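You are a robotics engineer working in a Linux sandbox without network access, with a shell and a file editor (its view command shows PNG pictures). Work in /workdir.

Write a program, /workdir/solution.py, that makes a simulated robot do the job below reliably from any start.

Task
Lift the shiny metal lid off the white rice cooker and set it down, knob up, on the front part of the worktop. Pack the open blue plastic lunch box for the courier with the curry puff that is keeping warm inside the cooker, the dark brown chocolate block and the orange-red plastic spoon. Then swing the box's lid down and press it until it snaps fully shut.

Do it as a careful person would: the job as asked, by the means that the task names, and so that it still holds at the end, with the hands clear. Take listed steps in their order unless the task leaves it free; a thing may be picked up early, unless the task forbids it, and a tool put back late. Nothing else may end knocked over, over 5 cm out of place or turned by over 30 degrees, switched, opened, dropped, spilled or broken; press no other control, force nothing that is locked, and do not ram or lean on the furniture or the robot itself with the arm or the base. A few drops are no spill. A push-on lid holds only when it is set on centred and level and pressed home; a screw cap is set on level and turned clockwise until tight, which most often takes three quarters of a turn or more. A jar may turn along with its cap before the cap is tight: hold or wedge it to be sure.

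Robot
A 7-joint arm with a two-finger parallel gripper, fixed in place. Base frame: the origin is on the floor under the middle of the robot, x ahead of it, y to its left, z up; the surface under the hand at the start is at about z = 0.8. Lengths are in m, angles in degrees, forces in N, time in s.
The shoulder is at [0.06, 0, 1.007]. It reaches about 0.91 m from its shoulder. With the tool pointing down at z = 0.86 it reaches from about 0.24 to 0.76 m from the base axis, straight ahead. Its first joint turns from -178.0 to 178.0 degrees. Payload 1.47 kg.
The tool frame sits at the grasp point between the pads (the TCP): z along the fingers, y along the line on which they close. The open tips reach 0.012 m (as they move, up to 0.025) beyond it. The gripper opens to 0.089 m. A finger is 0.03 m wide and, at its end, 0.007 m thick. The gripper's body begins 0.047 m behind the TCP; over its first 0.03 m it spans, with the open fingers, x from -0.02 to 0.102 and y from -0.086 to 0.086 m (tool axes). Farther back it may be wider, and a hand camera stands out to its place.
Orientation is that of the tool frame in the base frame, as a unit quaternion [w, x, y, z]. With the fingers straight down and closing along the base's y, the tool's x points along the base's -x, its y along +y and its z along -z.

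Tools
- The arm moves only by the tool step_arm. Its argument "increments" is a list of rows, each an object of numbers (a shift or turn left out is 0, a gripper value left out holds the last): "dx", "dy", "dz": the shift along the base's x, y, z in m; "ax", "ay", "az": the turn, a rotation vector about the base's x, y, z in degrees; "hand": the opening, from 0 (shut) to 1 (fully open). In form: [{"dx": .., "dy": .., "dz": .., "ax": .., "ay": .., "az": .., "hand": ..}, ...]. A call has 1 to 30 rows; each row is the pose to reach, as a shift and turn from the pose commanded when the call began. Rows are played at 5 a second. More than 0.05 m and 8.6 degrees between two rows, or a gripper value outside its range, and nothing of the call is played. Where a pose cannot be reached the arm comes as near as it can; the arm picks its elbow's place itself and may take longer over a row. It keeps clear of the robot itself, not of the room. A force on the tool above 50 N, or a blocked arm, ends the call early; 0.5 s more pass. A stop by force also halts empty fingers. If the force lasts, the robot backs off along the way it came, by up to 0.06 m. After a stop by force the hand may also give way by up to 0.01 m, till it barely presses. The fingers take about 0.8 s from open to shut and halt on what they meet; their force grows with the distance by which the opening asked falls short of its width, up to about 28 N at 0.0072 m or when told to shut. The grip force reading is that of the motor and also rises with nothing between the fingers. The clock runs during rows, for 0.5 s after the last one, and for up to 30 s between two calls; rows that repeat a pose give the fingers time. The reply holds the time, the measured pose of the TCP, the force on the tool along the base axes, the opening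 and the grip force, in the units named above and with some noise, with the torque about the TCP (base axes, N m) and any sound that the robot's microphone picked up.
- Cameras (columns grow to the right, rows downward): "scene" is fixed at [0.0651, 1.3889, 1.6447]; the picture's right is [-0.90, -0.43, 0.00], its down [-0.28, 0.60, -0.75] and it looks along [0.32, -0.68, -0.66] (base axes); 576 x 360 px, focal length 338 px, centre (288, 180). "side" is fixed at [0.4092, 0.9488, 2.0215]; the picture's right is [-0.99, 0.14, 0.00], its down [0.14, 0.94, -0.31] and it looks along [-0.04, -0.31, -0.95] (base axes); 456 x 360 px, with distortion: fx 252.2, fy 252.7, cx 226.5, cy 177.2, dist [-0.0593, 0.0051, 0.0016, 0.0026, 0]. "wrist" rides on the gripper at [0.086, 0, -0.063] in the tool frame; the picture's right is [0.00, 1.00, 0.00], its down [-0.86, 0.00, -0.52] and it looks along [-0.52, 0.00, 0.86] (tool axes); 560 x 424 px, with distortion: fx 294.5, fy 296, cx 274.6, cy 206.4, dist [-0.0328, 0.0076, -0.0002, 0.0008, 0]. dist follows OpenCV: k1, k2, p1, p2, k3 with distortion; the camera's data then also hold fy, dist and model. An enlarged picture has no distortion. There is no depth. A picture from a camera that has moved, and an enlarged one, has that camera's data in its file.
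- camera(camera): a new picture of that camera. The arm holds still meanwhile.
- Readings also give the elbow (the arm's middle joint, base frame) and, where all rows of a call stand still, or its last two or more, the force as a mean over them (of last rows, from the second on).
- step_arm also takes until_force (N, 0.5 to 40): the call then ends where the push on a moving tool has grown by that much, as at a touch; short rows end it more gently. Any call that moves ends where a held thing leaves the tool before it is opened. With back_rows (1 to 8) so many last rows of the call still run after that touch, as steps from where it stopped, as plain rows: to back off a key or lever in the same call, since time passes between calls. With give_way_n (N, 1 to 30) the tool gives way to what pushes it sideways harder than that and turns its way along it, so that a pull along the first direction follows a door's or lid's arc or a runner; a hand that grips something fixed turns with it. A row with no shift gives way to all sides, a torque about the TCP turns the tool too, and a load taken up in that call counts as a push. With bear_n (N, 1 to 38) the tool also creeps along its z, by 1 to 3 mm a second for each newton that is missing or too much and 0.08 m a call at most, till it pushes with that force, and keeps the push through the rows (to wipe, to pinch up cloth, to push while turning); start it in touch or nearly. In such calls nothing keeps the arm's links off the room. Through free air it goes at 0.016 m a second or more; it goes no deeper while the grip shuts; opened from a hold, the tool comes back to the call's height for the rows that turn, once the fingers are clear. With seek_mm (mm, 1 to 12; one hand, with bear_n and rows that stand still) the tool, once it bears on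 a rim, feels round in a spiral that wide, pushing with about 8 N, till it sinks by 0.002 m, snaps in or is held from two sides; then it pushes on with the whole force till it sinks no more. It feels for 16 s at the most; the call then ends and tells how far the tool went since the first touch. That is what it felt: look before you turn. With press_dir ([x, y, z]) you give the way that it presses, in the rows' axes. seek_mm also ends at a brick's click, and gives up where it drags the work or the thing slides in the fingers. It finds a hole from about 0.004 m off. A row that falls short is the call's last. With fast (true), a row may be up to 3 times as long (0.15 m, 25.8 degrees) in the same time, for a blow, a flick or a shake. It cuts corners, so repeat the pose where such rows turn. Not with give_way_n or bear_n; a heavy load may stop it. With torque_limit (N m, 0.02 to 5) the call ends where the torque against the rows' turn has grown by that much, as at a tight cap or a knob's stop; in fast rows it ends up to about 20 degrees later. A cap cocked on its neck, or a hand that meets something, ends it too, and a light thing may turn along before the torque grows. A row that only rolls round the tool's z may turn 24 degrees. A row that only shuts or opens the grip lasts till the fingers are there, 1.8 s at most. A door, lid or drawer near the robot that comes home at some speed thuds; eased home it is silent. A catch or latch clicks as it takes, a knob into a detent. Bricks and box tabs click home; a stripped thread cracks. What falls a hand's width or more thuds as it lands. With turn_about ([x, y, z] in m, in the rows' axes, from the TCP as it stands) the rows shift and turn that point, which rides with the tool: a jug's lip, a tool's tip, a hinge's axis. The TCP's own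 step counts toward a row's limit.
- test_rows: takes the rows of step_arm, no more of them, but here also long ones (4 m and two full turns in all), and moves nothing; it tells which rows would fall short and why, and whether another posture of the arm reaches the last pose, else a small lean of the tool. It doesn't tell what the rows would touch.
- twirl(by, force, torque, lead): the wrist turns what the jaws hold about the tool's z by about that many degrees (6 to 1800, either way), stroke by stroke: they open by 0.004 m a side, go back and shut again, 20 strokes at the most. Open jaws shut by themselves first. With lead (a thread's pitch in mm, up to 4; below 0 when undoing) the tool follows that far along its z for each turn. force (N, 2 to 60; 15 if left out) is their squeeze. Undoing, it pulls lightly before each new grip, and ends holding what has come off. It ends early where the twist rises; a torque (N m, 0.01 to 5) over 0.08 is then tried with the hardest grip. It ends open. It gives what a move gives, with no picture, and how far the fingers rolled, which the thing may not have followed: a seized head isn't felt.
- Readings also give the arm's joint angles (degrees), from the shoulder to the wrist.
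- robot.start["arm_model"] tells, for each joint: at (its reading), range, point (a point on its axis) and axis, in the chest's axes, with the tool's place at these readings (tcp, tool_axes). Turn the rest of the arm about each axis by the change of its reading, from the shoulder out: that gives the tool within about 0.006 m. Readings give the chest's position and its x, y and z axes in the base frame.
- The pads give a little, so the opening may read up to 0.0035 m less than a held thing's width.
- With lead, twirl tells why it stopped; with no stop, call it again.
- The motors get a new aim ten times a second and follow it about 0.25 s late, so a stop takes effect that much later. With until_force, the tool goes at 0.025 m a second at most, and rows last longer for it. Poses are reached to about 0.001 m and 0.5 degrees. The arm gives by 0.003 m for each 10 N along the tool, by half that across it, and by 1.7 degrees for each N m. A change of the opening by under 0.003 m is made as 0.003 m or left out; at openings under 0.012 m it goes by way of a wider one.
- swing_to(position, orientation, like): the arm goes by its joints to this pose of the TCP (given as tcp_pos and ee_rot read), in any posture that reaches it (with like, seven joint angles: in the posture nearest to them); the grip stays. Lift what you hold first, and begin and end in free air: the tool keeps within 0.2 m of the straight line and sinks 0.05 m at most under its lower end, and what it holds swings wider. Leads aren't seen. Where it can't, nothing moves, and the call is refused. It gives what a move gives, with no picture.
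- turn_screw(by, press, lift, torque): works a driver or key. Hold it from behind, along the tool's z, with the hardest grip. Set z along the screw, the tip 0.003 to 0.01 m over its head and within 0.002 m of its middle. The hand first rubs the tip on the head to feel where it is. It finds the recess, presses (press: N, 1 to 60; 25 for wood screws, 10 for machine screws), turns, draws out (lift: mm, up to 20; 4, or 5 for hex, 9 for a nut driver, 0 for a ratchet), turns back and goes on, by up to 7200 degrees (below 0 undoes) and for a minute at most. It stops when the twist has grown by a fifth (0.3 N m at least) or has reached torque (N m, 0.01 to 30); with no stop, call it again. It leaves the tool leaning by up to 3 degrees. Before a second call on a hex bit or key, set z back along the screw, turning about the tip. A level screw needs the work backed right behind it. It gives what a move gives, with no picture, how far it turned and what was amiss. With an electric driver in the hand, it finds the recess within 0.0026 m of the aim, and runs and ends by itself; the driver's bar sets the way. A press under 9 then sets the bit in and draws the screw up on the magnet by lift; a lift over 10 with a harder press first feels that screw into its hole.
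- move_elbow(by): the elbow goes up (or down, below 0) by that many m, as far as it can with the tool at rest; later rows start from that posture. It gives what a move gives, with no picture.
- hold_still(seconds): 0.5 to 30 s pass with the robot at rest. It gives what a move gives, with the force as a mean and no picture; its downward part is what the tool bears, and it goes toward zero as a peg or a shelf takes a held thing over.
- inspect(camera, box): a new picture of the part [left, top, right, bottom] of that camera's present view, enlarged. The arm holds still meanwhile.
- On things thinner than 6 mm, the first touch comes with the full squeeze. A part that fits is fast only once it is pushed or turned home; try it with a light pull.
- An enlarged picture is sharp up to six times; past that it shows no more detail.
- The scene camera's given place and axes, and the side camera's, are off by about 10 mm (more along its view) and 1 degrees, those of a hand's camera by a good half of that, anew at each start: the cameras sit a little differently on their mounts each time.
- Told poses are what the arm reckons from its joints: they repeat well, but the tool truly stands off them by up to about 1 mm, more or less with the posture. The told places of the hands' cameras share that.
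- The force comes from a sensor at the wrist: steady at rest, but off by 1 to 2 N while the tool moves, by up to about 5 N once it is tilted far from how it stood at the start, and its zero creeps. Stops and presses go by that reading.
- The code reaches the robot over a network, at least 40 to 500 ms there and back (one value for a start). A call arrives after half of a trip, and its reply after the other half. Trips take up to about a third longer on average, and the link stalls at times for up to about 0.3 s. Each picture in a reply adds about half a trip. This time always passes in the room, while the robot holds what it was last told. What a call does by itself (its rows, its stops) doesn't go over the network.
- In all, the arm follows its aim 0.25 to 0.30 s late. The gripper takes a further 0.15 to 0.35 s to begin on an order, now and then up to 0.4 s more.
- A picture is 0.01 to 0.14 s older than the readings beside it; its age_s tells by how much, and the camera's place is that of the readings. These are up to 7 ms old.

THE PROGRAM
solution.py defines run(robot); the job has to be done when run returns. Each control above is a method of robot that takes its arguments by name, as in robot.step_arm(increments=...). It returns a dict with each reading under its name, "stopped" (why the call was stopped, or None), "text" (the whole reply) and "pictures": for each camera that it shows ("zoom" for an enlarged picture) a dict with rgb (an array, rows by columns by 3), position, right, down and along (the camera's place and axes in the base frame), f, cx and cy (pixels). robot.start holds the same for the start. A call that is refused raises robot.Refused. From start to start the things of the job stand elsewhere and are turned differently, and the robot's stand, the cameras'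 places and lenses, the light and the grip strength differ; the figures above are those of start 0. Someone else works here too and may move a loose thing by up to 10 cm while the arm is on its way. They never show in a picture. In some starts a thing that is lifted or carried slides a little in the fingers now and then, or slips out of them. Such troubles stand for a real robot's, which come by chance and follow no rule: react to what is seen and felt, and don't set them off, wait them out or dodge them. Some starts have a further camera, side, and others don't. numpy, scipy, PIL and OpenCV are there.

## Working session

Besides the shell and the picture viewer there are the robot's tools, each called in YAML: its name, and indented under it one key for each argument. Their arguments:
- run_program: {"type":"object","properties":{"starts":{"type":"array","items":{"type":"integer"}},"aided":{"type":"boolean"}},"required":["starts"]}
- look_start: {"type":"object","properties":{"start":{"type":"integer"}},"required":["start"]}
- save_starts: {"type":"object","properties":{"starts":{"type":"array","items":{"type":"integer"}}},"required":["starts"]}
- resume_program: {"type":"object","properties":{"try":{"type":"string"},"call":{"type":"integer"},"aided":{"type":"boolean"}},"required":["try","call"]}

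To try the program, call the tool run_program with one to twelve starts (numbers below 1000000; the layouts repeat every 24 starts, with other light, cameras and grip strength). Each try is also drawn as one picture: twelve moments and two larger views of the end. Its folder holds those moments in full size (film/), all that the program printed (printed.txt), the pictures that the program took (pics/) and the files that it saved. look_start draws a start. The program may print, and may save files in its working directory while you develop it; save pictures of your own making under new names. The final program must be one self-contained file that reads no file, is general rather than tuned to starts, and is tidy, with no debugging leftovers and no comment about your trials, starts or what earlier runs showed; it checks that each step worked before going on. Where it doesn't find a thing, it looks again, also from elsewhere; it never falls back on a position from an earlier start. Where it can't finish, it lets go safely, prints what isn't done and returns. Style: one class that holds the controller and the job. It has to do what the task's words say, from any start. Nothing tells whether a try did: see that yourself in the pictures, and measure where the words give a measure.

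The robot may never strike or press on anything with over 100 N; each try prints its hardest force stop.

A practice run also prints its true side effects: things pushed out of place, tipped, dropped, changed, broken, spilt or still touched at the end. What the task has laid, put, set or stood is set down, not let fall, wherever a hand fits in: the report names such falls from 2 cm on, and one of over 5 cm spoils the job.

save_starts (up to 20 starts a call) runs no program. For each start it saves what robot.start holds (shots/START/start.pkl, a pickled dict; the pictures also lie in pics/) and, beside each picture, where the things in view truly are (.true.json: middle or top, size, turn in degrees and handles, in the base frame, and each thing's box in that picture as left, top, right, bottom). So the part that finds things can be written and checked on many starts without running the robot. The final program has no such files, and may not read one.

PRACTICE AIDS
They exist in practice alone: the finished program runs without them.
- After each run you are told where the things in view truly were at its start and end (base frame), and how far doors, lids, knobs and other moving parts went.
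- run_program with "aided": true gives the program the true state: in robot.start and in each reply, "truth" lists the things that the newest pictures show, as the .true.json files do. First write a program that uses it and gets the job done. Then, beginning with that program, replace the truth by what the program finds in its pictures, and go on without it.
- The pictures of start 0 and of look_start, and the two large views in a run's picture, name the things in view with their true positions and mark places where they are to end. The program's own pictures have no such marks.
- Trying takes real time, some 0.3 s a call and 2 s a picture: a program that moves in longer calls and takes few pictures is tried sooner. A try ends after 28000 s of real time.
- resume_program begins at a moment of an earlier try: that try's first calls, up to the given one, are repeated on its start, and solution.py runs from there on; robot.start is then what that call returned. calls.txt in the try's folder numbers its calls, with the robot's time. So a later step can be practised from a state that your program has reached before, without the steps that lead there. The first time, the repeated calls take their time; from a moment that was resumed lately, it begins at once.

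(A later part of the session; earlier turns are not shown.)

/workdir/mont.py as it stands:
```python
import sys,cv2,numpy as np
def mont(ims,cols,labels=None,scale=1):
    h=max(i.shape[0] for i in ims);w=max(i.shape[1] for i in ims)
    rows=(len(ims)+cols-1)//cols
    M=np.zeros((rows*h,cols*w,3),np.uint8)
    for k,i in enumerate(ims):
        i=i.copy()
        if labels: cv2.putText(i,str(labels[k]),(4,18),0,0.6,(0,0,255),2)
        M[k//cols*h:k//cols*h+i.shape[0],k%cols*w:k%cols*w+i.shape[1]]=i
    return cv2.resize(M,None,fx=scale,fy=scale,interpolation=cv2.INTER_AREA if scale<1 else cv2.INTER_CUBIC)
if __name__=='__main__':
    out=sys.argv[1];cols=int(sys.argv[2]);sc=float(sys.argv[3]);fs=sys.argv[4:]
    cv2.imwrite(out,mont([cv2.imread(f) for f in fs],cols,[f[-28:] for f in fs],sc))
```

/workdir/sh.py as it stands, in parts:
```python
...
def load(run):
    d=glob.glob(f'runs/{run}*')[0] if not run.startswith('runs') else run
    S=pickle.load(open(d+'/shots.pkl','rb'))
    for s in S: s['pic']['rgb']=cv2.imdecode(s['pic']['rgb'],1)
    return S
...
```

```bash
cd /workdir; cat src/e_job.py; cat src/x_truth.py; cat src/z_run.py
```

```text
    # ----------------------------------------------------------- the job

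    def is_packed(self, name):
        return name in self.things and np.all(np.abs(into(self.things["box"], self.things[name].at)[:2]) < BOX_INNER)

    def is_holding(self, name, width):
        """Whether the fingers press on something of about this width."""
        least = 1 if name == "curry puff" else 5
        slack = 0.005 if name == "spoon" else 0.01
        return self.reply["grasp_force"] > least and abs(self.reply["grip_width"] - width) < slack

    def line_up(self, name):
        """Bring the open fingers close over a thing, looking at it on the way. Gives the grasp."""
        for _ in range(5):
            plan = self.plan_knob_grasp() if name == "lid" else self.plan_grasp(name)
            thing = self.things[name]
            pos, rot = plan.pose
            self.travel(pos - rot[:, 2] * HOVER, rot)
            self.grip(plan.width + GRASPS[name].spare)
            for close in (False, True):
                seen = self.spot(name)
                if not seen or has_moved(thing, self.things[name], 0.012, 12 * DEG):
                    break
                pos, rot = carried(plan.pose, thing, self.things[name])
                if close:
                    return pos, rot, plan.width
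                self.go((pos - rot[:, 2] * 0.056, rot), pace=0.015)
            self.withdraw()
            if not seen:
                self.find(name)
        raise RuntimeError(f"could not line up on the {name}")

    def pick(self, name):
        """Take a thing and lift it clear."""
        pos, rot, width = self.line_up(name)
        end = pos - UP * (0.004 if name == "spoon" else 0)
        self.follow([(pos - rot[:, 2] * 0.04, rot), (end, rot)], 0.005, until_force=3.5)
        if self.pos[2] - pos[2] > 0.004:
            raise RuntimeError(f"the hand met something over the {name}")
        if name == "curry puff":
            self.squeeze(width)
        elif name == "chocolate":
            self.grip(width - 0.006)
        else:
            self.grip(0, give_way_n=4) if name == "lid" else self.grip(0)
        if not self.is_holding(name, width):
            raise RuntimeError(f"missed the {name}")
        self.load = as_load(name, self.things.pop(name), (self.pos, self.rot), width)
        if name == "lid":
            self.shift(UP * 0.052, 0.01)
            if self.pos[2] > POT_RIM + LID_HEIGHT:
                self.shift(UP * 0.015 - self.inward * 0.16, 0.025)
        else:
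            self.shift(-rot[:, 2] * 0.012, 0.006)
            self.check_load()
            if name == "curry puff" and self.reply["grasp_force"] < 2.4:
                self.grip(self.opening - SMALLEST_GRIP_STEP)
            self.shift(-rot[:, 2] * (HOVER - 0.012), 0.02)
        self.check_load()

    def check_load(self):
        if not self.is_holding(self.load.name, self.load.width):
            raise RuntimeError(f"lost the {self.load.name}")

    def set_down(self, pose, place):
        """Lower what is held until it stands, then let go and back away."""
        pos, rot = pose
        self.go((pos + UP * 0.045, rot), pace=0.02)
        self.check_load()
        for _ in range(2):
            touched = self.touch(pos - UP * 0.012, rot, 2.5)
            if self.pos[2] - pos[2] < 0.005:
                break
        if self.pos[2] - pos[2] > 0.024 or not touched:
            self.shift(UP * 0.06, 0.02)
            raise RuntimeError(f"found no footing for the {self.load.name}")
        load, self.load = self.load, None
        self.things[load.name] = place
        self.grip(self.reply["grip_width"] + RELEASE_SPARE * (2 if load.name == "lid" else 1))
        clear = self.pos - self.rot[:, 2] * 0.02
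        self.go((clear, self.rot), (clear + UP * 0.08, self.rot), pace=0.02)

    def withdraw(self):
        """Back the hand out of where it is, along its fingers."""
        inside = norm(flat(self.pos - self.things["cooker"].at)) < COOKER_RADIUS
        height = POT_RIM + 0.03 if inside else TABLE + 0.13
        if self.pos[2] < height:
            self.follow([(self.pos + self.rot[:, 2] * (height - self.pos[2]) / self.rot[2, 2], self.rot)], 0.02)

    def move_lid(self):
        """Lift the lid off the cooker and stand it on the front part of the worktop."""
        if not self.load:
            self.find("lid")
            self.pick("lid")
        plan = self.plan_lid_spot(self.load)
        self.travel(plan.pose[0] + UP * HOVER, plan.pose[1])
        self.set_down(plan.pose, plan.place)
        self.find("lid")

    def pack(self, name):
        """Put one item on the floor of the box."""
        if not self.load:
            if name not in self.things:
                self.find(name)
            if self.is_packed(name):
                return
            self.pick(name)
        for _ in range(4):
            plan, box = self.plan_packing(name), self.things["box"]
            self.travel(plan.pose[0] + UP * HOVER, plan.pose[1])
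            self.check_load()
            if not self.spot("box"):
                self.find("box")
            elif not has_moved(box, self.things["box"], 0.01, 6 * DEG):
                at = out_of(self.things["box"], into(box, plan.place.at))
                place = SimpleNamespace(at=at, yaw=plan.place.yaw + self.things["box"].yaw - box.yaw)
                self.set_down(carried(plan.pose, box, self.things["box"]), place)
                return
        raise RuntimeError("could not line up on the box")

    def missing_items(self):
        """Look into the box and name the items that are not in it."""
        self.find("box")
        for name in SIZES:
            if not self.spot(name, again=True):
                self.things.pop(name, None)
        return [name for name in SIZES if not self.is_packed(name)]

    def swing_flap(self):
        """Push the box's lid over until it lies on the box."""
        plan, box = self.plan_swing(), self.things["box"]
        self.grip(0)
        self.travel(plan.way[0] + UP * 0.07, plan.rot)
        if self.spot("box") and has_moved(box, self.things["box"], 0.008, 5 * DEG):
            raise RuntimeError("the box has moved")
        if self.touch(plan.way[0], plan.rot, 3):
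            self.shift(UP * 0.06)
            self.find("box")
            raise RuntimeError("the hand met something behind the box")
        self.follow([(pos, plan.rot) for pos in plan.way[1:]], 0.02, until_force=12)
        self.shift(UP * 0.05)
        self.flap = 0.0
        self.find("box")

    def snap_flap(self):
        """Press the lid at its catch, harder each time, until it stays down."""
        pos, rot = self.plan_press()
        self.grip(0)
        self.travel(pos + UP * 0.04, rot)
        for force in (14, 24, 38):
            self.touch(pos - UP * 0.02, rot, force)
            clicked = "click" in self.reply["text"]
            self.shift(UP * 0.018, 0.006)
            self.touch(pos - UP * 0.006, rot, 2)
            standing = self.pos[2] - pos[2]
            self.shift(UP * 0.008, 0.006)
            if standing < (0.004 if clicked else 0.002):
                self.shift(UP * 0.08)
                return
        raise RuntimeError("the box's lid does not snap shut")

    def close_box(self):
        if self.flap > 20 * DEG:
            self.swing_flap()
        self.snap_flap()

    def persist(self, step, *arguments):
        """Run a step; after a mishap, free the hand and try again."""
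        for tries_left in (4, 3, 2, 1, 0):
            try:
                return step(*arguments)
            except RuntimeError as mishap:
                print(f"{step.__name__}: {mishap}")
                if not tries_left:
                    raise
                self.recover()

    def recover(self):
        self.note(self.robot.hold_still(seconds=1))
        if self.load and not self.is_holding(self.load.name, self.load.width):
            self.load = None
        if not self.load and self.reply["grasp_force"] > 1.5 and self.reply["grip_width"] > 0.004:
            self.grip(self.reply["grip_width"] + RELEASE_SPARE)
        self.withdraw()

    def let_go(self):
        """Stand what is still held on whatever is under it and lift the hand clear."""
        if self.load:
            self.touch(vec(*self.pos[:2], TABLE), self.rot, 3)
            self.load = None
            self.grip(self.reply["grip_width"] + 2 * RELEASE_SPARE)
        self.follow([(self.pos + UP * np.clip(TRAVEL_HEIGHT - self.pos[2], 0, 0.15), self.rot)])

    def run(self):
        to_do = ["set the cooker's lid down"] + [f"pack the {name}" for name in SIZES] + ["shut the box"]
        try:
            self.survey()
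            self.persist(self.move_lid)
            to_do.pop(0)
            missing = list(SIZES)
            for _ in range(3):
                for name in missing:
                    self.persist(self.pack, name)
                    to_do.remove(f"pack the {name}")
                missing = self.persist(self.missing_items)
                to_do = [f"pack the {name}" for name in missing] + to_do[-1:]
                if not missing:
                    self.persist(self.close_box)
                    to_do = []
                    break
        except (RuntimeError, self.robot.Refused) as mishap:
            print(f"Giving up: {mishap}")
        self.let_go()
        print("Not done: " + ", ".join(to_do) if to_do else "The lunch box is packed and shut.")


import pickle, time
NAMES = {"lid": "rice cooker lid", "curry puff": "curry puff", "chocolate": "chocolate block", "spoon": "soup spoon", "cooker": "rice cooker pot"}
def true_things(truth):
    out = {}
    for t in truth:
        for k, v in NAMES.items():
            if t["name"] == v:
                out[k] = SimpleNamespace(at=vec(*t["centre"][:2], t["foot_top_z"][0]), yaw=0.0 if k in ("lid", "cooker") else t["yaw"] * DEG, tilt=t["tilt"])
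        if t["name"] == "lunch box":
            out["box"] = SimpleNamespace(at=vec(*t.get("centre", t.get("top"))[:2], TABLE), yaw=t["yaw"] * DEG)
    return out

class Dev(LunchPacker):
    failed = False
    def recover(self):
        self.say('RECOVER'); self.failed = True; super().recover()
    def __init__(self, robot):
        self.shots = []; self.log = open('log.txt', 'w'); self.t0 = time.process_time(); self.costs = []
        super().__init__(robot)
    def say(self, *a):
        print(*a, file=self.log, flush=True)
    def note(self, reply):
        super().note(reply)
        extra = [l for l in reply['text'].split('\n') if l.startswith('heard')]
        self.say(f"  t{reply['clock']:.0f}", reply['tcp_pos'], 'F', reply['force'], 'w', reply['grip_width'], reply['grasp_force'], [int(j) for j in reply['joint angles']], (reply['stopped'] or '').replace('the force on the tool changed by as much as was asked', 'touch').split('; the commanded')[0], *extra)
    def snap(self, tag, cam='wrist'):
        r = self.robot.camera(camera=cam)
        pic = dict(r['pictures'][cam]); pic['rgb'] = cv2.imencode('.png', pic['rgb'])[1]
        self.shots.append(dict(tag=tag, cam=cam, pic=pic, truth=r.get('truth'), pos=self.pos, rot=self.rot, width=self.reply['grip_width'], load=self.load and vars(self.load), flap=self.flap, clock=self.reply['clock']))
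        return r
    def update(self, seen, tag=''):
        for k, t in seen.items():
            if self.load and self.load.name == k: continue
            old = self.things.get(k)
            if old is not None and k != 'spoon' and k != 'box':
                t.yaw = old.yaw + wrap(2 * (t.yaw - old.yaw)) / 2
            if old is None or has_moved(old, t, 0.004, 5 * DEG):
                self.say('SEEN', tag, k, np.round(t.at, 3), round(t.yaw / DEG), getattr(t, 'tilt', ''), 'was', old and (np.round(old.at, 3), round(old.yaw / DEG)))
            self.things[k] = t
    def spot(self, name, again=False):
        seen = true_things(self.shots[-1]['truth'] if again else self.snap('spot ' + name)['truth'])
        self.update({k: v for k, v in seen.items() if k in (name, 'box', 'cooker')}, name)
        self.failed |= name not in seen
        return name in seen
    def find(self, name):
        self.say('find', name)
        if name not in self.things or self.failed: self.update(true_things(self.snap('find ' + name, 'scene')['truth']), 'scene')
        self.failed = False
        at = self.things[name].at if name in self.things else self.things['cooker'].at
        self.travel(*self.plan_view(at, 0.33 if name in ('box', 'curry puff') else 0.26))
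        if not self.load: self.grip(FULL_OPENING)
        if not self.spot(name): raise RuntimeError('cannot find the ' + name)
    def depth(self, points):
        return points @ self.inward - self.edge
    def truth_maps(self, truth):
        w = [t for t in truth if t['name'] == 'worktop'][0]
        R = spin((w['yaw'] - 180) * DEG); k = (GRID - w['top']) @ R + [0.4, 0.63, 0]
        self.inward = R[:, 0]; self.edge = np.array(w['top']) @ self.inward - 0.18
        x, y = k[..., 0], k[..., 1]
        clutter = (x > 0.79) | (np.hypot(x - .625, y - .685) < .14) | ((x > .67) & (y > .41) & (y < .57)) | ((x > .5) & (y < .14) & (y > -.04)) | ((y < -.1) & (x > .22))
        self.room = signed_distance(~clutter & (np.hypot(x - .69, y - .295) > .13) & (np.hypot(x - .56, y - .18) > .045))
        self.headroom = signed_distance(~clutter)
    def survey(self):
        st = self.robot.start
        self.update(true_things(st['truth'])); self.truth_maps(st['truth'])
        pass
        if 'cooker' not in self.things: self.things['cooker'] = SimpleNamespace(at=self.things['lid'].at, yaw=0.0)
        bearing = np.mean([azimuth(self.things[k].at - self.shoulder) for k in ('box', 'chocolate', 'spoon') if k in self.things])
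        eye = flat(self.shoulder) + heading(bearing) * 0.4 + UP * 1.3
        items = np.mean([self.things[k].at for k in ('chocolate', 'spoon') if k in self.things], axis=0)
        for target in (None, items, self.things['cooker'].at, 'box'):
            if target is None: rot = attitude(bearing, 26 * DEG)
            elif isinstance(target, str):
                rot = attitude(bearing - 80 * DEG, 30 * DEG)
            else:
                d = target - eye; yaw = bearing + np.clip(wrap(azimuth(d) - bearing), -70 * DEG, 70 * DEG)
                rot = attitude(yaw, np.clip(np.arctan2(d @ heading(yaw), -d[2]) + 22 * DEG, 20 * DEG, 54 * DEG))
            self.travel(eye - rot @ self.camera_place, rot)
            self.update(true_things(self.snap('survey')['truth']))
    def run(self):
        try: super().run()
        finally:
            pickle.dump(self.shots, open('shots.pkl', 'wb'))
            print(' '.join(self.costs), f"cpu {time.process_time() - self.t0:.0f} t {self.reply['clock']:.0f}")

def _wrap(name):
    def f(self, *a):
        t = time.process_time(); p = getattr(LunchPacker, name)(self, *a)
        rot = p.rot if hasattr(p, 'rot') else p.pose[1]; pos = p.way[0] if hasattr(p, 'way') else p.pose[0]
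        s = self.polar(pos, rot, self.posture(pos, rot)[3])
        a = [x for x in a if isinstance(x, str)]
        self.say('PLAN', name, *a, f'cost {p.cost:.1f}', np.round(pos, 3), 'r %.2f' % s[0], 'yaw,lean', np.round(s[3:] / DEG), f'{time.process_time() - t:.1f}s')
        if name != 'plan_lid_spot' or self.load: self.costs.append(f"{name[5:7]}{(a[0][:2] if a else '')}={p.cost:.0f}")
        return p
    return f
for _n in ('plan_grasp', 'plan_knob_grasp', 'plan_packing', 'plan_lid_spot', 'plan_swing'):
    setattr(Dev, _n, _wrap(_n))

def run(robot):
    Dev(robot).run()


def run(robot):
    LunchPacker(robot).run()
```

```bash
cd /workdir; cat sh.py rep.sh fake.py t_rect.py lay.py; ls runs; ls runs/015_50 runs/015_50/*
```

```text
import sys,pickle,cv2,glob
from mont import mont
def load(run):
    d=glob.glob(f'runs/{run}*')[0] if not run.startswith('runs') else run
    S=pickle.load(open(d+'/shots.pkl','rb'))
    for s in S: s['pic']['rgb']=cv2.imdecode(s['pic']['rgb'],1)
    return S
if __name__=='__main__':
    S=load(sys.argv[1])
    if len(sys.argv)==2:
        for i,s in enumerate(S): print(i,s['tag'],s['cam'],round(s['clock']),end='; ')
    else:
        I=[int(i) for i in sys.argv[4:]]
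        cv2.imwrite('v/a.png',mont([S[i]['pic']['rgb'][...,::-1] for i in I],int(sys.argv[2]),[f"{i} {S[i]['tag']}" for i in I],float(sys.argv[3])))
#!/bin/bash
for d in runs/$1*; do echo == $d $(grep -v "^kn=" $d/printed.txt | tail -1 | cut -c1-60); grep -E "SEEN|RECOVER|stopped|ERR" $d/log.txt | grep -v -E "was None|touch|SEEN.* cooker \[" | cut -c1-${2:-200}; done
# kinematic stand-in to shake out planner bugs offline
import sys,pickle,json,glob,numpy as np,os
exec(open('solution.py').read())
from lay import truth as TT
class Fake:
    Refused=KeyError
    def __init__(s,n):
        s.start=pickle.load(open(f'shots/{n}/start.pkl','rb')); s.T=list(TT(n).values()); s.start['truth']=s.T
        s.r=dict(s.start)
    def camera(s,camera): return dict(pictures=s.start['pictures'],truth=s.T)
for n in map(int,sys.argv[1:]):
    f=Fake(n); d=Dev(f); d.log=open('/dev/null','w') if len(sys.argv)>2 else sys.stdout
    d.update(true_things(f.T)); d.truth_maps(f.T)
    if 'cooker' not in d.things: d.things['cooker']=SimpleNamespace(at=d.things['lid'].at,yaw=0.)
    d.things['curry puff']=SimpleNamespace(at=vec(*d.things['lid'].at[:2],POT_FLOOR),yaw=azimuth(d.inward))
    for name in ['lid']+list(SIZES)*(not os.getenv('LID')):
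        p=d.plan_knob_grasp() if name=='lid' else d.plan_grasp(name); d.load=as_load(name,d.things.pop(name),p.pose,p.width)
        if name=='lid': q=d.plan_lid_spot(d.load); d.costs.append(str(np.round((q.place.at-TT(n)['worktop_top']['top'])@spin(azimuth(d.inward))+[.4,.63,0],2)[:2])+str(round(np.degrees(np.arccos(-p.pose[1][2,2])))))
        else: q=d.plan_packing(name)
        d.say('   place',np.round(into(d.things['box'],q.place.at),3),round(wrap(q.place.yaw-d.things['box'].yaw)/DEG),np.round(q.place.at,3))
        d.things[name]=q.place; d.load=None
    d.plan_swing(); d.plan_press(); d.plan_view(d.things['box'].at,.33)
    print(n,' '.join(d.costs),round(time.process_time()-d.t0))
exec(open('src/a_geo.py').read())
import pickle,sys
from lay import truth
from mont import mont
def project(v,P):
    d=P-v['position']; z=np.maximum(d@v['along'],1e-3); x=d@v['right']/z; y=d@v['down']/z
    k1,k2,p1,p2,k3=v.get('dist',[0]*5); r=np.minimum(x*x+y*y,3); g=1+r*(k1+r*(k2+r*k3))
    return np.stack([v['cx']+v['f']*(x*g+2*p1*x*y+p2*(r+2*x*x)),v['cy']+v.get('fy',v['f'])*(y*g+p1*(r+2*y*y)+2*p2*x*y)],-1)
ims=[]
for s,cam in ((2,'wrist'),(8,'wrist'),(5,'wrist'),(0,'side')):
    st=pickle.load(open(f'shots/{s}/start.pkl','rb')); w=truth(s)['worktop_top']
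    x,y=np.meshgrid(np.arange(.85,.1,-.002),np.arange(1.0,-.2,-.002),indexing='ij')
    P=(vec(x,y,0)-[.4,.63,0])@spin((w['yaw']-180)*DEG).T+w['top']
    v=st['pictures'][cam]; uv=project(v,P).astype('f4'); im=cv2.remap(v['rgb'][...,::-1].copy(),uv[...,0],uv[...,1],1)
    for X in (.15,.2,.24,.56): cv2.line(im,(0,int((.85-X)*500)),(600,int((.85-X)*500)),(0,0,255),1)
    cv2.line(im,(460,0),(460,400),(0,0,255),1)
    ims.append(im)
cv2.imwrite('v/a.png',mont(ims,2))
import json,pickle,glob,numpy as np,cv2
from mont import mont
def truth(s):
    T={}
    for f in glob.glob(f'shots/{s}/pics/*.true.json'):
        for t in json.load(open(f))['things']:
            T[t['name']+('_top' if 'top' in t else '')]=t
    return T
def R2(a):
    a=np.radians(a);return np.array([[np.cos(a),-np.sin(a)],[np.sin(a),np.cos(a)]])
if __name__=='__main__':
  ims=[]
  for s in range(24):
    T=truth(s); w=T['worktop_top']; a=w['yaw']-180; c=np.array(w['top'][:2])
    k=lambda p:R2(-a)@(np.array(p[:2])-c)+[0.4,0.63]
    im=np.full((330,420,3),255,np.uint8)
    P=lambda p:tuple(np.int32([ (1.15-p[1])*300,(0.95-p[0])*300]))
    def rect(cc,sz,yaw,col):
        pts=[P(cc+R2(yaw)@(np.array(u)*sz[:2]/2)) for u in [(1,1),(1,-1),(-1,-1),(-1,1)]]
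        cv2.polylines(im,[np.array(pts)],True,col,1)
    rect(np.array([.4,.63]),np.array([.32,1.1]),0,(0,200,0))
    b=T['lunch box_top'];rect(k(b['top']),np.array([.21,.138]),b['yaw']-a,(255,0,0))
    l=T['lunch box lid'];rect(k(l['centre']),np.array([.21,.06]),b['yaw']-a,(255,150,0))
    for n,col in(('chocolate block',(0,50,100)),('soup spoon',(0,0,255))):
        t=T[n];rect(k(t['centre']),np.array(t['size']),t['yaw']-a,col)
    cv2.circle(im,P(k(T['rice cooker lid']['centre'])),30,(0,0,0))
    rect(np.array([.735,.49]),np.array([.092,.154]),0,(0,255,0))
    cv2.circle(im,P([.547,.05]),8,(0,0,0))
    cv2.circle(im,P(k([.06,0])),15,(100,100,100),-1)
    cv2.circle(im,P(k([.06,0])),int(.7*300),(200,200,200),1)
    print(s,a,np.round(k([.06,0]),3),'cooker r',round(np.linalg.norm(np.array(T['rice cooker lid']['centre'][:2])-[.06,0]),3),'box',np.round(k(b['top']),3),(b['yaw']-a)%360,'r',[round(np.linalg.norm(np.array(p[:2])-[.06,0]),2) for p in (b['top'],T['chocolate block']['centre'],T['soup spoon']['centre'])])
    ims.append(im)
  cv2.imwrite('v/a.png',mont(ims,4,list(range(24))))
003_start0
004_start0
005_start0
006_start0
007_start0
008_start0
009_start0
010_start0
011_start0
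012_start0
013_start0
014_start1
014_start15
014_start21
014_start3
014_start7
014_start9
015_start50
015_start52
015_start53
015_start54
015_start56
015_start58
015_start59
015_start60
015_start62
015_start65
015_start66
015_start68ls: cannot access 'runs/015_50': No such file or directory
ls: cannot access 'runs/015_50/*': No such file or directory
```

```bash
cd /workdir; for s in 50 52; do echo == $s; grep -n "" runs/015_$s/log.txt | sed -n '/plan_grasp spoon/,/find box/p' | cut -c1-190 | head -50; done
```

```text
== 50
== 52grep: runs/015_50/log.txt: No such file or directory
grep: runs/015_52/log.txt: No such file or directory
```

```bash
cd /workdir; for s in 50 52 56; do echo == $s; cat runs/015_start$s/log.txt | sed -n '/plan_grasp spoon/,/find box/p' | cut -c1-170 | head -24; done; ls runs/015_start50
```

```text
== 50
PLAN plan_grasp spoon cost 2.0 [0.305 0.545 0.825] r 0.60 yaw,lean [-23.   0.   0.] 3.3s
  t188 [0.3052, 0.545, 0.935] F [0.0, -0.3, 0.0] w 0.04 0.0 [54, 26, 14, 87, -6, 67, 27] 
  t189 [0.3052, 0.5449, 0.935] F [0.2, -0.2, 0.3] w 0.0285 0.0 [54, 26, 14, 87, -6, 67, 27] 
  t192 [0.3054, 0.5449, 0.8811] F [0.4, -0.5, 0.2] w 0.0282 0.1 [54, 29, 13, 91, -7, 59, 27] 
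  t195 [0.3058, 0.5447, 0.8251] F [0.0, -0.7, 1.2] w 0.0285 0.1 [54, 34, 13, 94, -9, 52, 28] stopped in row 14: touch
  t197 [0.3058, 0.5447, 0.8252] F [0.2, -0.2, 0.6] w 0.0099 27.5 [54, 34, 13, 94, -9, 52, 28] 
  t199 [0.3059, 0.5447, 0.8374] F [0.4, -0.4, -0.1] w 0.0099 28.3 [54, 33, 13, 94, -8, 53, 27] 
  t201 [0.3058, 0.5442, 0.9354] F [0.5, 0.1, -0.1] w 0.0099 27.9 [54, 26, 14, 87, -7, 67, 26] 
PLAN plan_packing spoon cost 0.0 [0.355 0.313 0.829] r 0.43 yaw,lean [35. -0.  0.] 2.1s
  t206 [0.3493, 0.3228, 0.938] F [0.3, -0.4, 0.3] w 0.0 21.1 [40, -5, 7, 127, 1, 57, -31] stopped in row 16: the held thing left the tool
RECOVER
  t208 [0.3495, 0.3227, 0.938] F [0.3, -0.2, 0.1] w 0.0 22.1 [40, -5, 7, 127, 0, 57, -31] 
find spoon
SEEN scene spoon [0.356 0.303 0.804] 77 0 was None
  t211 [0.3128, 0.2626, 0.9773] F [0.3, -0.3, 0.3] w 0.0 22.0 [36, -35, 9, 152, 7, 44, -4] 
  t213 [0.3128, 0.2626, 0.9773] F [0.4, -0.6, 0.0] w 0.089 0.2 [36, -35, 9, 152, 7, 44, -4] 
find box
== 52
PLAN plan_grasp spoon cost 6.7 [0.278 0.57  0.825] r 0.61 yaw,lean [-7. -0.  1.] 3.2s
  t188 [0.3156, 0.5251, 0.9348] F [-0.4, -0.5, -0.4] w 0.0396 0.2 [48, 23, 19, 93, -9, 63, -9] 
  t190 [0.2779, 0.5715, 0.9349] F [-0.2, 0.2, -0.2] w 0.0396 0.1 [56, 30, 17, 81, -10, 69, 13] 
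  t190 [0.278, 0.5714, 0.9349] F [0.0, 0.2, 0.0] w 0.0396 0.0 [56, 30, 17, 81, -10, 69, 13] 
  t192 [0.2779, 0.5714, 0.9349] F [-0.1, 0.0, 0.0] w 0.0276 0.1 [56, 30, 17, 81, -10, 69, 13] 
  t194 [0.2778, 0.5709, 0.881] F [0.0, 0.1, 0.2] w 0.0276 0.0 [55, 33, 17, 86, -10, 62, 13] 
  t198 [0.2776, 0.5703, 0.8246] F [-0.1, -0.3, 0.5] w 0.0276 0.0 [56, 37, 16, 90, -12, 55, 14] stopped in row 14: touch
  t199 [0.2776, 0.5704, 0.8247] F [-0.1, 0.1, 0.2] w 0.01 27.5 [56, 37, 16, 90, -12, 55, 14] 
  t200 [0.2778, 0.5707, 0.8366] F [0.0, 0.1, -0.3] w 0.01 28.3 [56, 36, 16, 89, -11, 56, 14] 
  t202 [0.2776, 0.5717, 0.9348] F [-0.1, -0.1, -0.1] w 0.01 27.7 [55, 30, 18, 81, -9, 69, 12] 
PLAN plan_packing spoon cost 0.0 [0.367 0.221 0.829] r 0.38 yaw,lean [122.  -0.  -0.] 2.8s
  t210 [0.3689, 0.2355, 0.9377] F [-0.3, 0.0, -0.1] w 0.01 27.9 [25, -14, 11, 136, 2, 56, -118] 
  t212 [0.3663, 0.2216, 0.9387] F [-0.3, 0.2, -0.1] w 0.01 27.7 [25, -15, 9, 138, 2, 57, -124] 
  t213 [0.3665, 0.2212, 0.8814] F [0.0, 0.6, -0.2] w 0.0 22.1 [25, -10, 10, 143, 2, 46, -123] stopped in row 4: the held thing left the tool
RECOVER
  t215 [0.3666, 0.2212, 0.8818] F [-0.2, 0.0, 0.1] w 0.0 22.3 [25, -11, 10, 143, 2, 46, -123] 
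  t216 [0.3654, 0.221, 0.9295] F [-0.2, 0.0, -0.2] w 0.0 23.0 [26, -15, 9, 139, 2, 55, -124] 
find spoon
SEEN scene spoon [0.351 0.222 0.804] 145 0 was None
  t222 [0.334, 0.2453, 1.0607] F [-0.3, 0.6, 0.1] w 0.0 23.0 [8, -26, 31, 123, 3, 78, -12] 
  t226 [0.3069, 0.2629, 0.9755] F [-0.6, 0.8, 0.2] w 0.0 22.5 [-4, -35, 53, 136, 9, 65, 79] 
  t228 [0.3076, 0.2631, 0.9761] F [-0.5, 0.8, -0.1] w 0.0 23.0 [37, -20, 17, 136, -13, 66, 100] 
  t230 [0.3075, 0.2632, 0.9762] F [-0.6, 0.6, 0.0] w 0.0888 0.1 [37, -20, 18, 136, -13, 66, 100] 
find box
== 56
PLAN plan_grasp spoon cost 7.9 [0.444 0.513 0.828] r 0.64 yaw,lean [-150.    6.  -11.] 3.7s
  t193 [0.4498, 0.465, 1.0604] F [0.5, -0.5, 0.1] w 0.0394 0.0 [35, 17, 14, 82, 1, 70, 147] 
  t196 [0.4396, 0.4893, 0.9348] F [0.3, -0.5, 0.1] w 0.0394 0.0 [37, 22, 14, 96, 0, 50, 147] 
  t197 [0.4396, 0.4893, 0.9349] F [0.4, -0.4, 0.0] w 0.0286 0.1 [37, 22, 14, 96, 0, 50, 147] 
  t199 [0.4417, 0.501, 0.8822] F [0.3, -0.2, 0.0] w 0.0286 0.1 [41, 28, 11, 97, 0, 44, 147] 
  t203 [0.4431, 0.512, 0.8283] F [0.0, -0.2, 0.8] w 0.0286 0.4 [42, 34, 10, 96, 0, 38, 148] stopped in row 14: touch
  t205 [0.4432, 0.512, 0.8285] F [0.3, -0.1, 0.3] w 0.0099 28.0 [42, 34, 10, 96, 0, 38, 148] 
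  t206 [0.4429, 0.5095, 0.8398] F [0.3, -0.2, -0.3] w 0.0099 28.3 [42, 33, 10, 97, 0, 39, 148] 
  t208 [0.4401, 0.4903, 0.9284] F [0.5, -0.2, 0.1] w 0.0 23.3 [40, 23, 11, 96, 2, 49, 146] stopped in row 5: the held thing left the tool
RECOVER
  t210 [0.4398, 0.4902, 0.9284] F [0.5, 0.0, -0.2] w 0.0 23.0 [40, 23, 11, 96, 2, 49, 146] 
  t211 [0.4398, 0.4902, 0.9302] F [0.5, -0.1, -0.2] w 0.0 22.8 [40, 23, 11, 96, 2, 49, 146] 
find spoon
SEEN scene spoon [0.444 0.519 0.8  ] 84 0 was None
  t217 [0.4219, 0.4793, 0.9524] F [0.1, -0.4, 0.0] w 0.0 22.6 [32, 16, 22, 105, -4, 44, 74] 
  t222 [0.4054, 0.4713, 0.9728] F [0.6, -0.3, -0.2] w 0.0 22.7 [24, 10, 30, 111, -9, 40, 7] 
  t223 [0.4054, 0.4713, 0.9727] F [0.7, -0.3, -0.2] w 0.0 23.3 [24, 10, 30, 111, -9, 40, 7] 
  t225 [0.4054, 0.4713, 0.9727] F [0.7, -0.4, -0.1] w 0.0887 0.1 [24, 10, 30, 111, -9, 40, 7] 
PLAN plan_grasp spoon cost 3.8 [0.441 0.496 0.827] r 0.63 yaw,lean [-149.    5.   -8.] 3.2s
  t234 [0.3501, 0.382, 0.956] F [0.3, -0.1, 0.2] w 0.0887 0.0 [15, -8, 35, 130, 10, 41, 56] 
  t239 [0.3574, 0.376, 0.9379] F [0.3, -0.3, 0.1] w 0.0887 0.1 [9, -2, 39, 126, 8, 47, 133] 
  t242 [0.4404, 0.4777, 0.9355] F [0.4, -0.2, -0.1] w 0.0887 0.0 [18, 27, 37, 94, -14, 56, 156] 
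  t243 [0.4402, 0.4776, 0.9356] F [0.3, -0.2, -0.1] w 0.0887 0.0 [28, 24, 25, 94, -6, 55, 152] 
  t245 [0.4402, 0.4775, 0.9356] F [0.2, -0.3, -0.1] w 0.0286 0.1 [28, 24, 25, 94, -6, 55, 152] 
calls.txt
film
film.png
log.txt
pics
printed.txt
shots.pkl
solution.py
```

```bash
cd /workdir; cat > t1.py <<'E'
from sh import *
import numpy as np
ims=[];lab=[]
for s in (52,54,56,59,60,62,66,68):
    S=load(f'runs/015_start{s}')
    for x in S:
        if x['load'] and x['load']['name']=='spoon':
            t=[t for t in x['truth'] if t['name']=='soup spoon']
            if t:
                t=t[0]; print(s,np.round((np.array(t['centre'])-x['pos'])@x['rot'],4),t['tilt'],t['foot_top_z'],np.round(x['load']['foot'],4),np.round(x['rot'][2],2))
            ims.append(x['pic']['rgb'][...,::-1][130:424,130:430]);lab.append(s)
cv2.imwrite('v/a.png',mont(ims,4,lab,1.0))
for s in (50,52,53,54,56,58,59,60,62,66,68):
    S=load(f'runs/015_start{s}')
    for x in S:
        for k,n in (('curry puff','curry puff'),('chocolate','chocolate block')):
          if x['load'] and x['load']['name']==k:
            t=[t for t in x['truth'] if t['name']==n]
            if t:
                t=t[0]; print(s,k,np.round((np.array(t['centre'])-x['pos'])@x['rot']-x['load']['foot'],4),t['tilt'])
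E
python3 t1.py
```

```text
52 [0.0083 0.0006 0.0236] 6 [0.905, 0.925] [0.009  0.0003 0.0246] [-0.01 -0.01 -1.  ]
54 [0.0106 0.     0.0213] 0 [0.914, 0.921] [0.0121 0.0003 0.0252] [ 0.  0. -1.]
56 [-0.0184  0.0004  0.0305] 4 [0.907, 0.923] [-0.0187  0.0011  0.0314] [-0.16  0.01 -0.99]
59 [-0.0102 -0.      0.0226] 0 [0.914, 0.921] [-0.0106 -0.0002  0.0257] [ 0.1 -0.  -1. ]
60 [ 0.0087 -0.      0.0236] 0 [0.913, 0.921] [0.0102 0.0006 0.0265] [-0.23 -0.   -0.97]
62 [-0.0139 -0.0003  0.0208] 0 [0.913, 0.921] [-0.0119  0.0004  0.0246] [-0. -0. -1.]
66 [0.0091 0.0007 0.0249] 0 [0.914, 0.921] [ 0.0089 -0.0011  0.0281] [-0.42 -0.04 -0.91]
68 [0.0118 0.0002 0.021 ] 0 [0.914, 0.921] [0.0116 0.0001 0.0248] [ 0.   -0.01 -1.  ]
50 curry puff [ 0.0009  0.0012 -0.0045] 5
50 chocolate [-0.0003 -0.0006 -0.0065] 1
52 curry puff [ 0.0012  0.001  -0.0052] 5
52 chocolate [-0.0015  0.0001 -0.01  ] 0
53 curry puff [-0.0009 -0.0011 -0.0017] 1
53 chocolate [-0.001  -0.     -0.0104] 0
54 curry puff [ 0.0023  0.0007 -0.0104] 0
54 chocolate [-0.0009 -0.0008 -0.0099] 0
56 curry puff [ 0.0033  0.0006 -0.0105] 0
56 chocolate [ 0.     -0.0002 -0.0097] 0
59 curry puff [ 0.0019  0.0007 -0.0047] 5
59 chocolate [ 0.0033 -0.0002 -0.0063] 4
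60 curry puff [ 0.0033  0.0003 -0.0098] 0
60 chocolate [ 0.0002  0.0006 -0.0099] 0
62 curry puff [ 0.0022 -0.0006 -0.0106] 0
62 chocolate [-0.0052  0.     -0.0088] 1
66 curry puff [ 0.004   0.0009 -0.0107] 1
66 chocolate [ 0.0016  0.0004 -0.0094] 0
68 curry puff [ 0.0027  0.0004 -0.01  ] 0
68 chocolate [-0.0011  0.0011 -0.0101] 0
```

View /workdir/v/a.png

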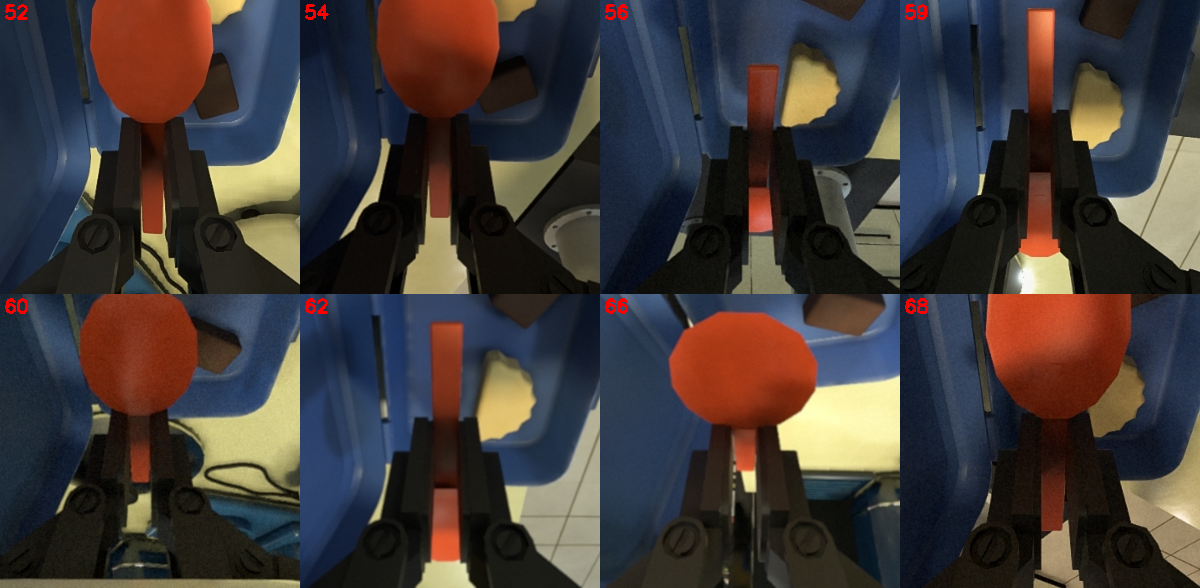

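```bash
cd /workdir; cat base.py | head -60; grep -n "" runs/015_start50/calls.txt | sed -n '88,112p' | cut -c1-120
```

```text
import numpy as np, cv2, pickle, time
from scipy.spatial.transform import Rotation as Rot
def tool(yaw, tilt=0, bearing=0):
    """x of tool at azimuth yaw; z tilted outward along bearing"""
    a=np.radians(yaw); x=np.array([np.cos(a),np.sin(a),0]); z=np.array([0,0,-1.]); R=np.c_[x,np.cross(z,x),z]
    b=np.radians(bearing); ax=np.array([np.sin(b),-np.cos(b),0])
    return Rot.from_rotvec(ax*np.radians(tilt)).as_matrix()@R
class B:
    def __init__(s,robot):
        s.r=robot; s.last=robot.start if 'tcp_pos' in robot.start else robot.hold_still(seconds=.5); s.p=np.array(s.last['tcp_pos']); q=s.last['ee_rot']; s.R=Rot.from_quat(q[1:]+q[:1]).as_matrix(); s.n=0
    def log(s,r,tag=''):
        s.last=r
        print(tag,{k:r.get(k) for k in ('clock','tcp_pos','ee_rot','force','ft_torque','grip_width','grasp_force','joint angles','stopped')}, [l for l in r['text'].split('\n') if ':' not in l or l.split(':')[0] not in ('clock','tcp_pos','ee_rot','force','ft_torque','grip_width','grasp_force','joint angles','elbow','chest position','chest axes')], list(r.get('pictures',{})))
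    def move(s,p=None,R=None,hand=None,step=0.035,ang=7,tag='',hold=0,**kw):
        p=s.p if p is None else np.array(p,float); R=s.R if R is None else R
        rv=Rot.from_matrix(R@s.R.T).as_rotvec(degrees=True)
        n=int(max(1,np.ceil(np.linalg.norm(p-s.p)/step),np.ceil(np.linalg.norm(rv)/ang)))
        rows=[]
        for i in list(range(1,n+1))+[n]*hold:
            d=(p-s.p)*i/n; w=rv*i/n
            row=dict(dx=d[0],dy=d[1],dz=d[2],ax=w[0],ay=w[1],az=w[2])
            if hand is not None: row['hand']=hand
            rows.append({k:float(v) for k,v in row.items()})
        r=s.r.step_arm(increments=rows,**kw); s.log(r,tag)
        if r['stopped']:
            s.p=np.array(r['tcp_pos']); q=r['ee_rot']; s.R=Rot.from_quat(q[1:]+q[:1]).as_matrix()
        else: s.p,s.R=p,R
        return r
    def pic(s,cam,name):
        r=s.r.camera(camera=cam); pickle.dump(r,open(name+'.pkl','wb')); return r
    def zoom(s,cam,box,name):
        r=s.r.inspect(camera=cam,box=[int(b) for b in box]); pickle.dump(r,open(name+'.pkl','wb')); return r
    def zoom_at(s,cam,P,half,name):
        c=s.r.camera(camera=cam)['pictures'][cam]; d=np.array(P)-c['position']; z=d@c['along']
        u=c['cx']+c['f']*(d@c['right'])/z; v=c['cy']+c['f']*(d@c['down'])/z; h=half*c['f']/z
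        H,W=c['rgb'].shape[:2]
        return s.zoom(cam,[max(0,u-h*1.3),max(0,v-h),min(W,u+h*1.3),min(H,v+h)],name)
def find(r,name,key=None):
    for t in r['truth']:
        if t['name']==name and (key is None or key in t): return t
88:88 195.4 s step_arm
89:89 197.2 s step_arm
90:90 198.6 s step_arm
91:91 200.6 s step_arm
92:92 206.5 s step_arm
93:93 208.3 s hold_still
94:94 208.5 s camera
95:95 211.2 s step_arm
96:96 213.4 s step_arm
97:97 213.6 s camera
98:98 215.8 s step_arm
99:99 216.9 s step_arm
100:100 217.2 s camera
101:101 221.3 s step_arm
102:102 224.6 s step_arm
103:103 224.8 s camera
104:104 228.7 s step_arm
105:105 238.6 s step_arm
106:106 240.0 s step_arm
107:107 242.6 s step_arm
108:108 244.8 s step_arm
109:109 245.0 s camera
110:110 247.9 s step_arm
111:111 250.2 s step_arm
112:112 251.3 s move_elbow
```

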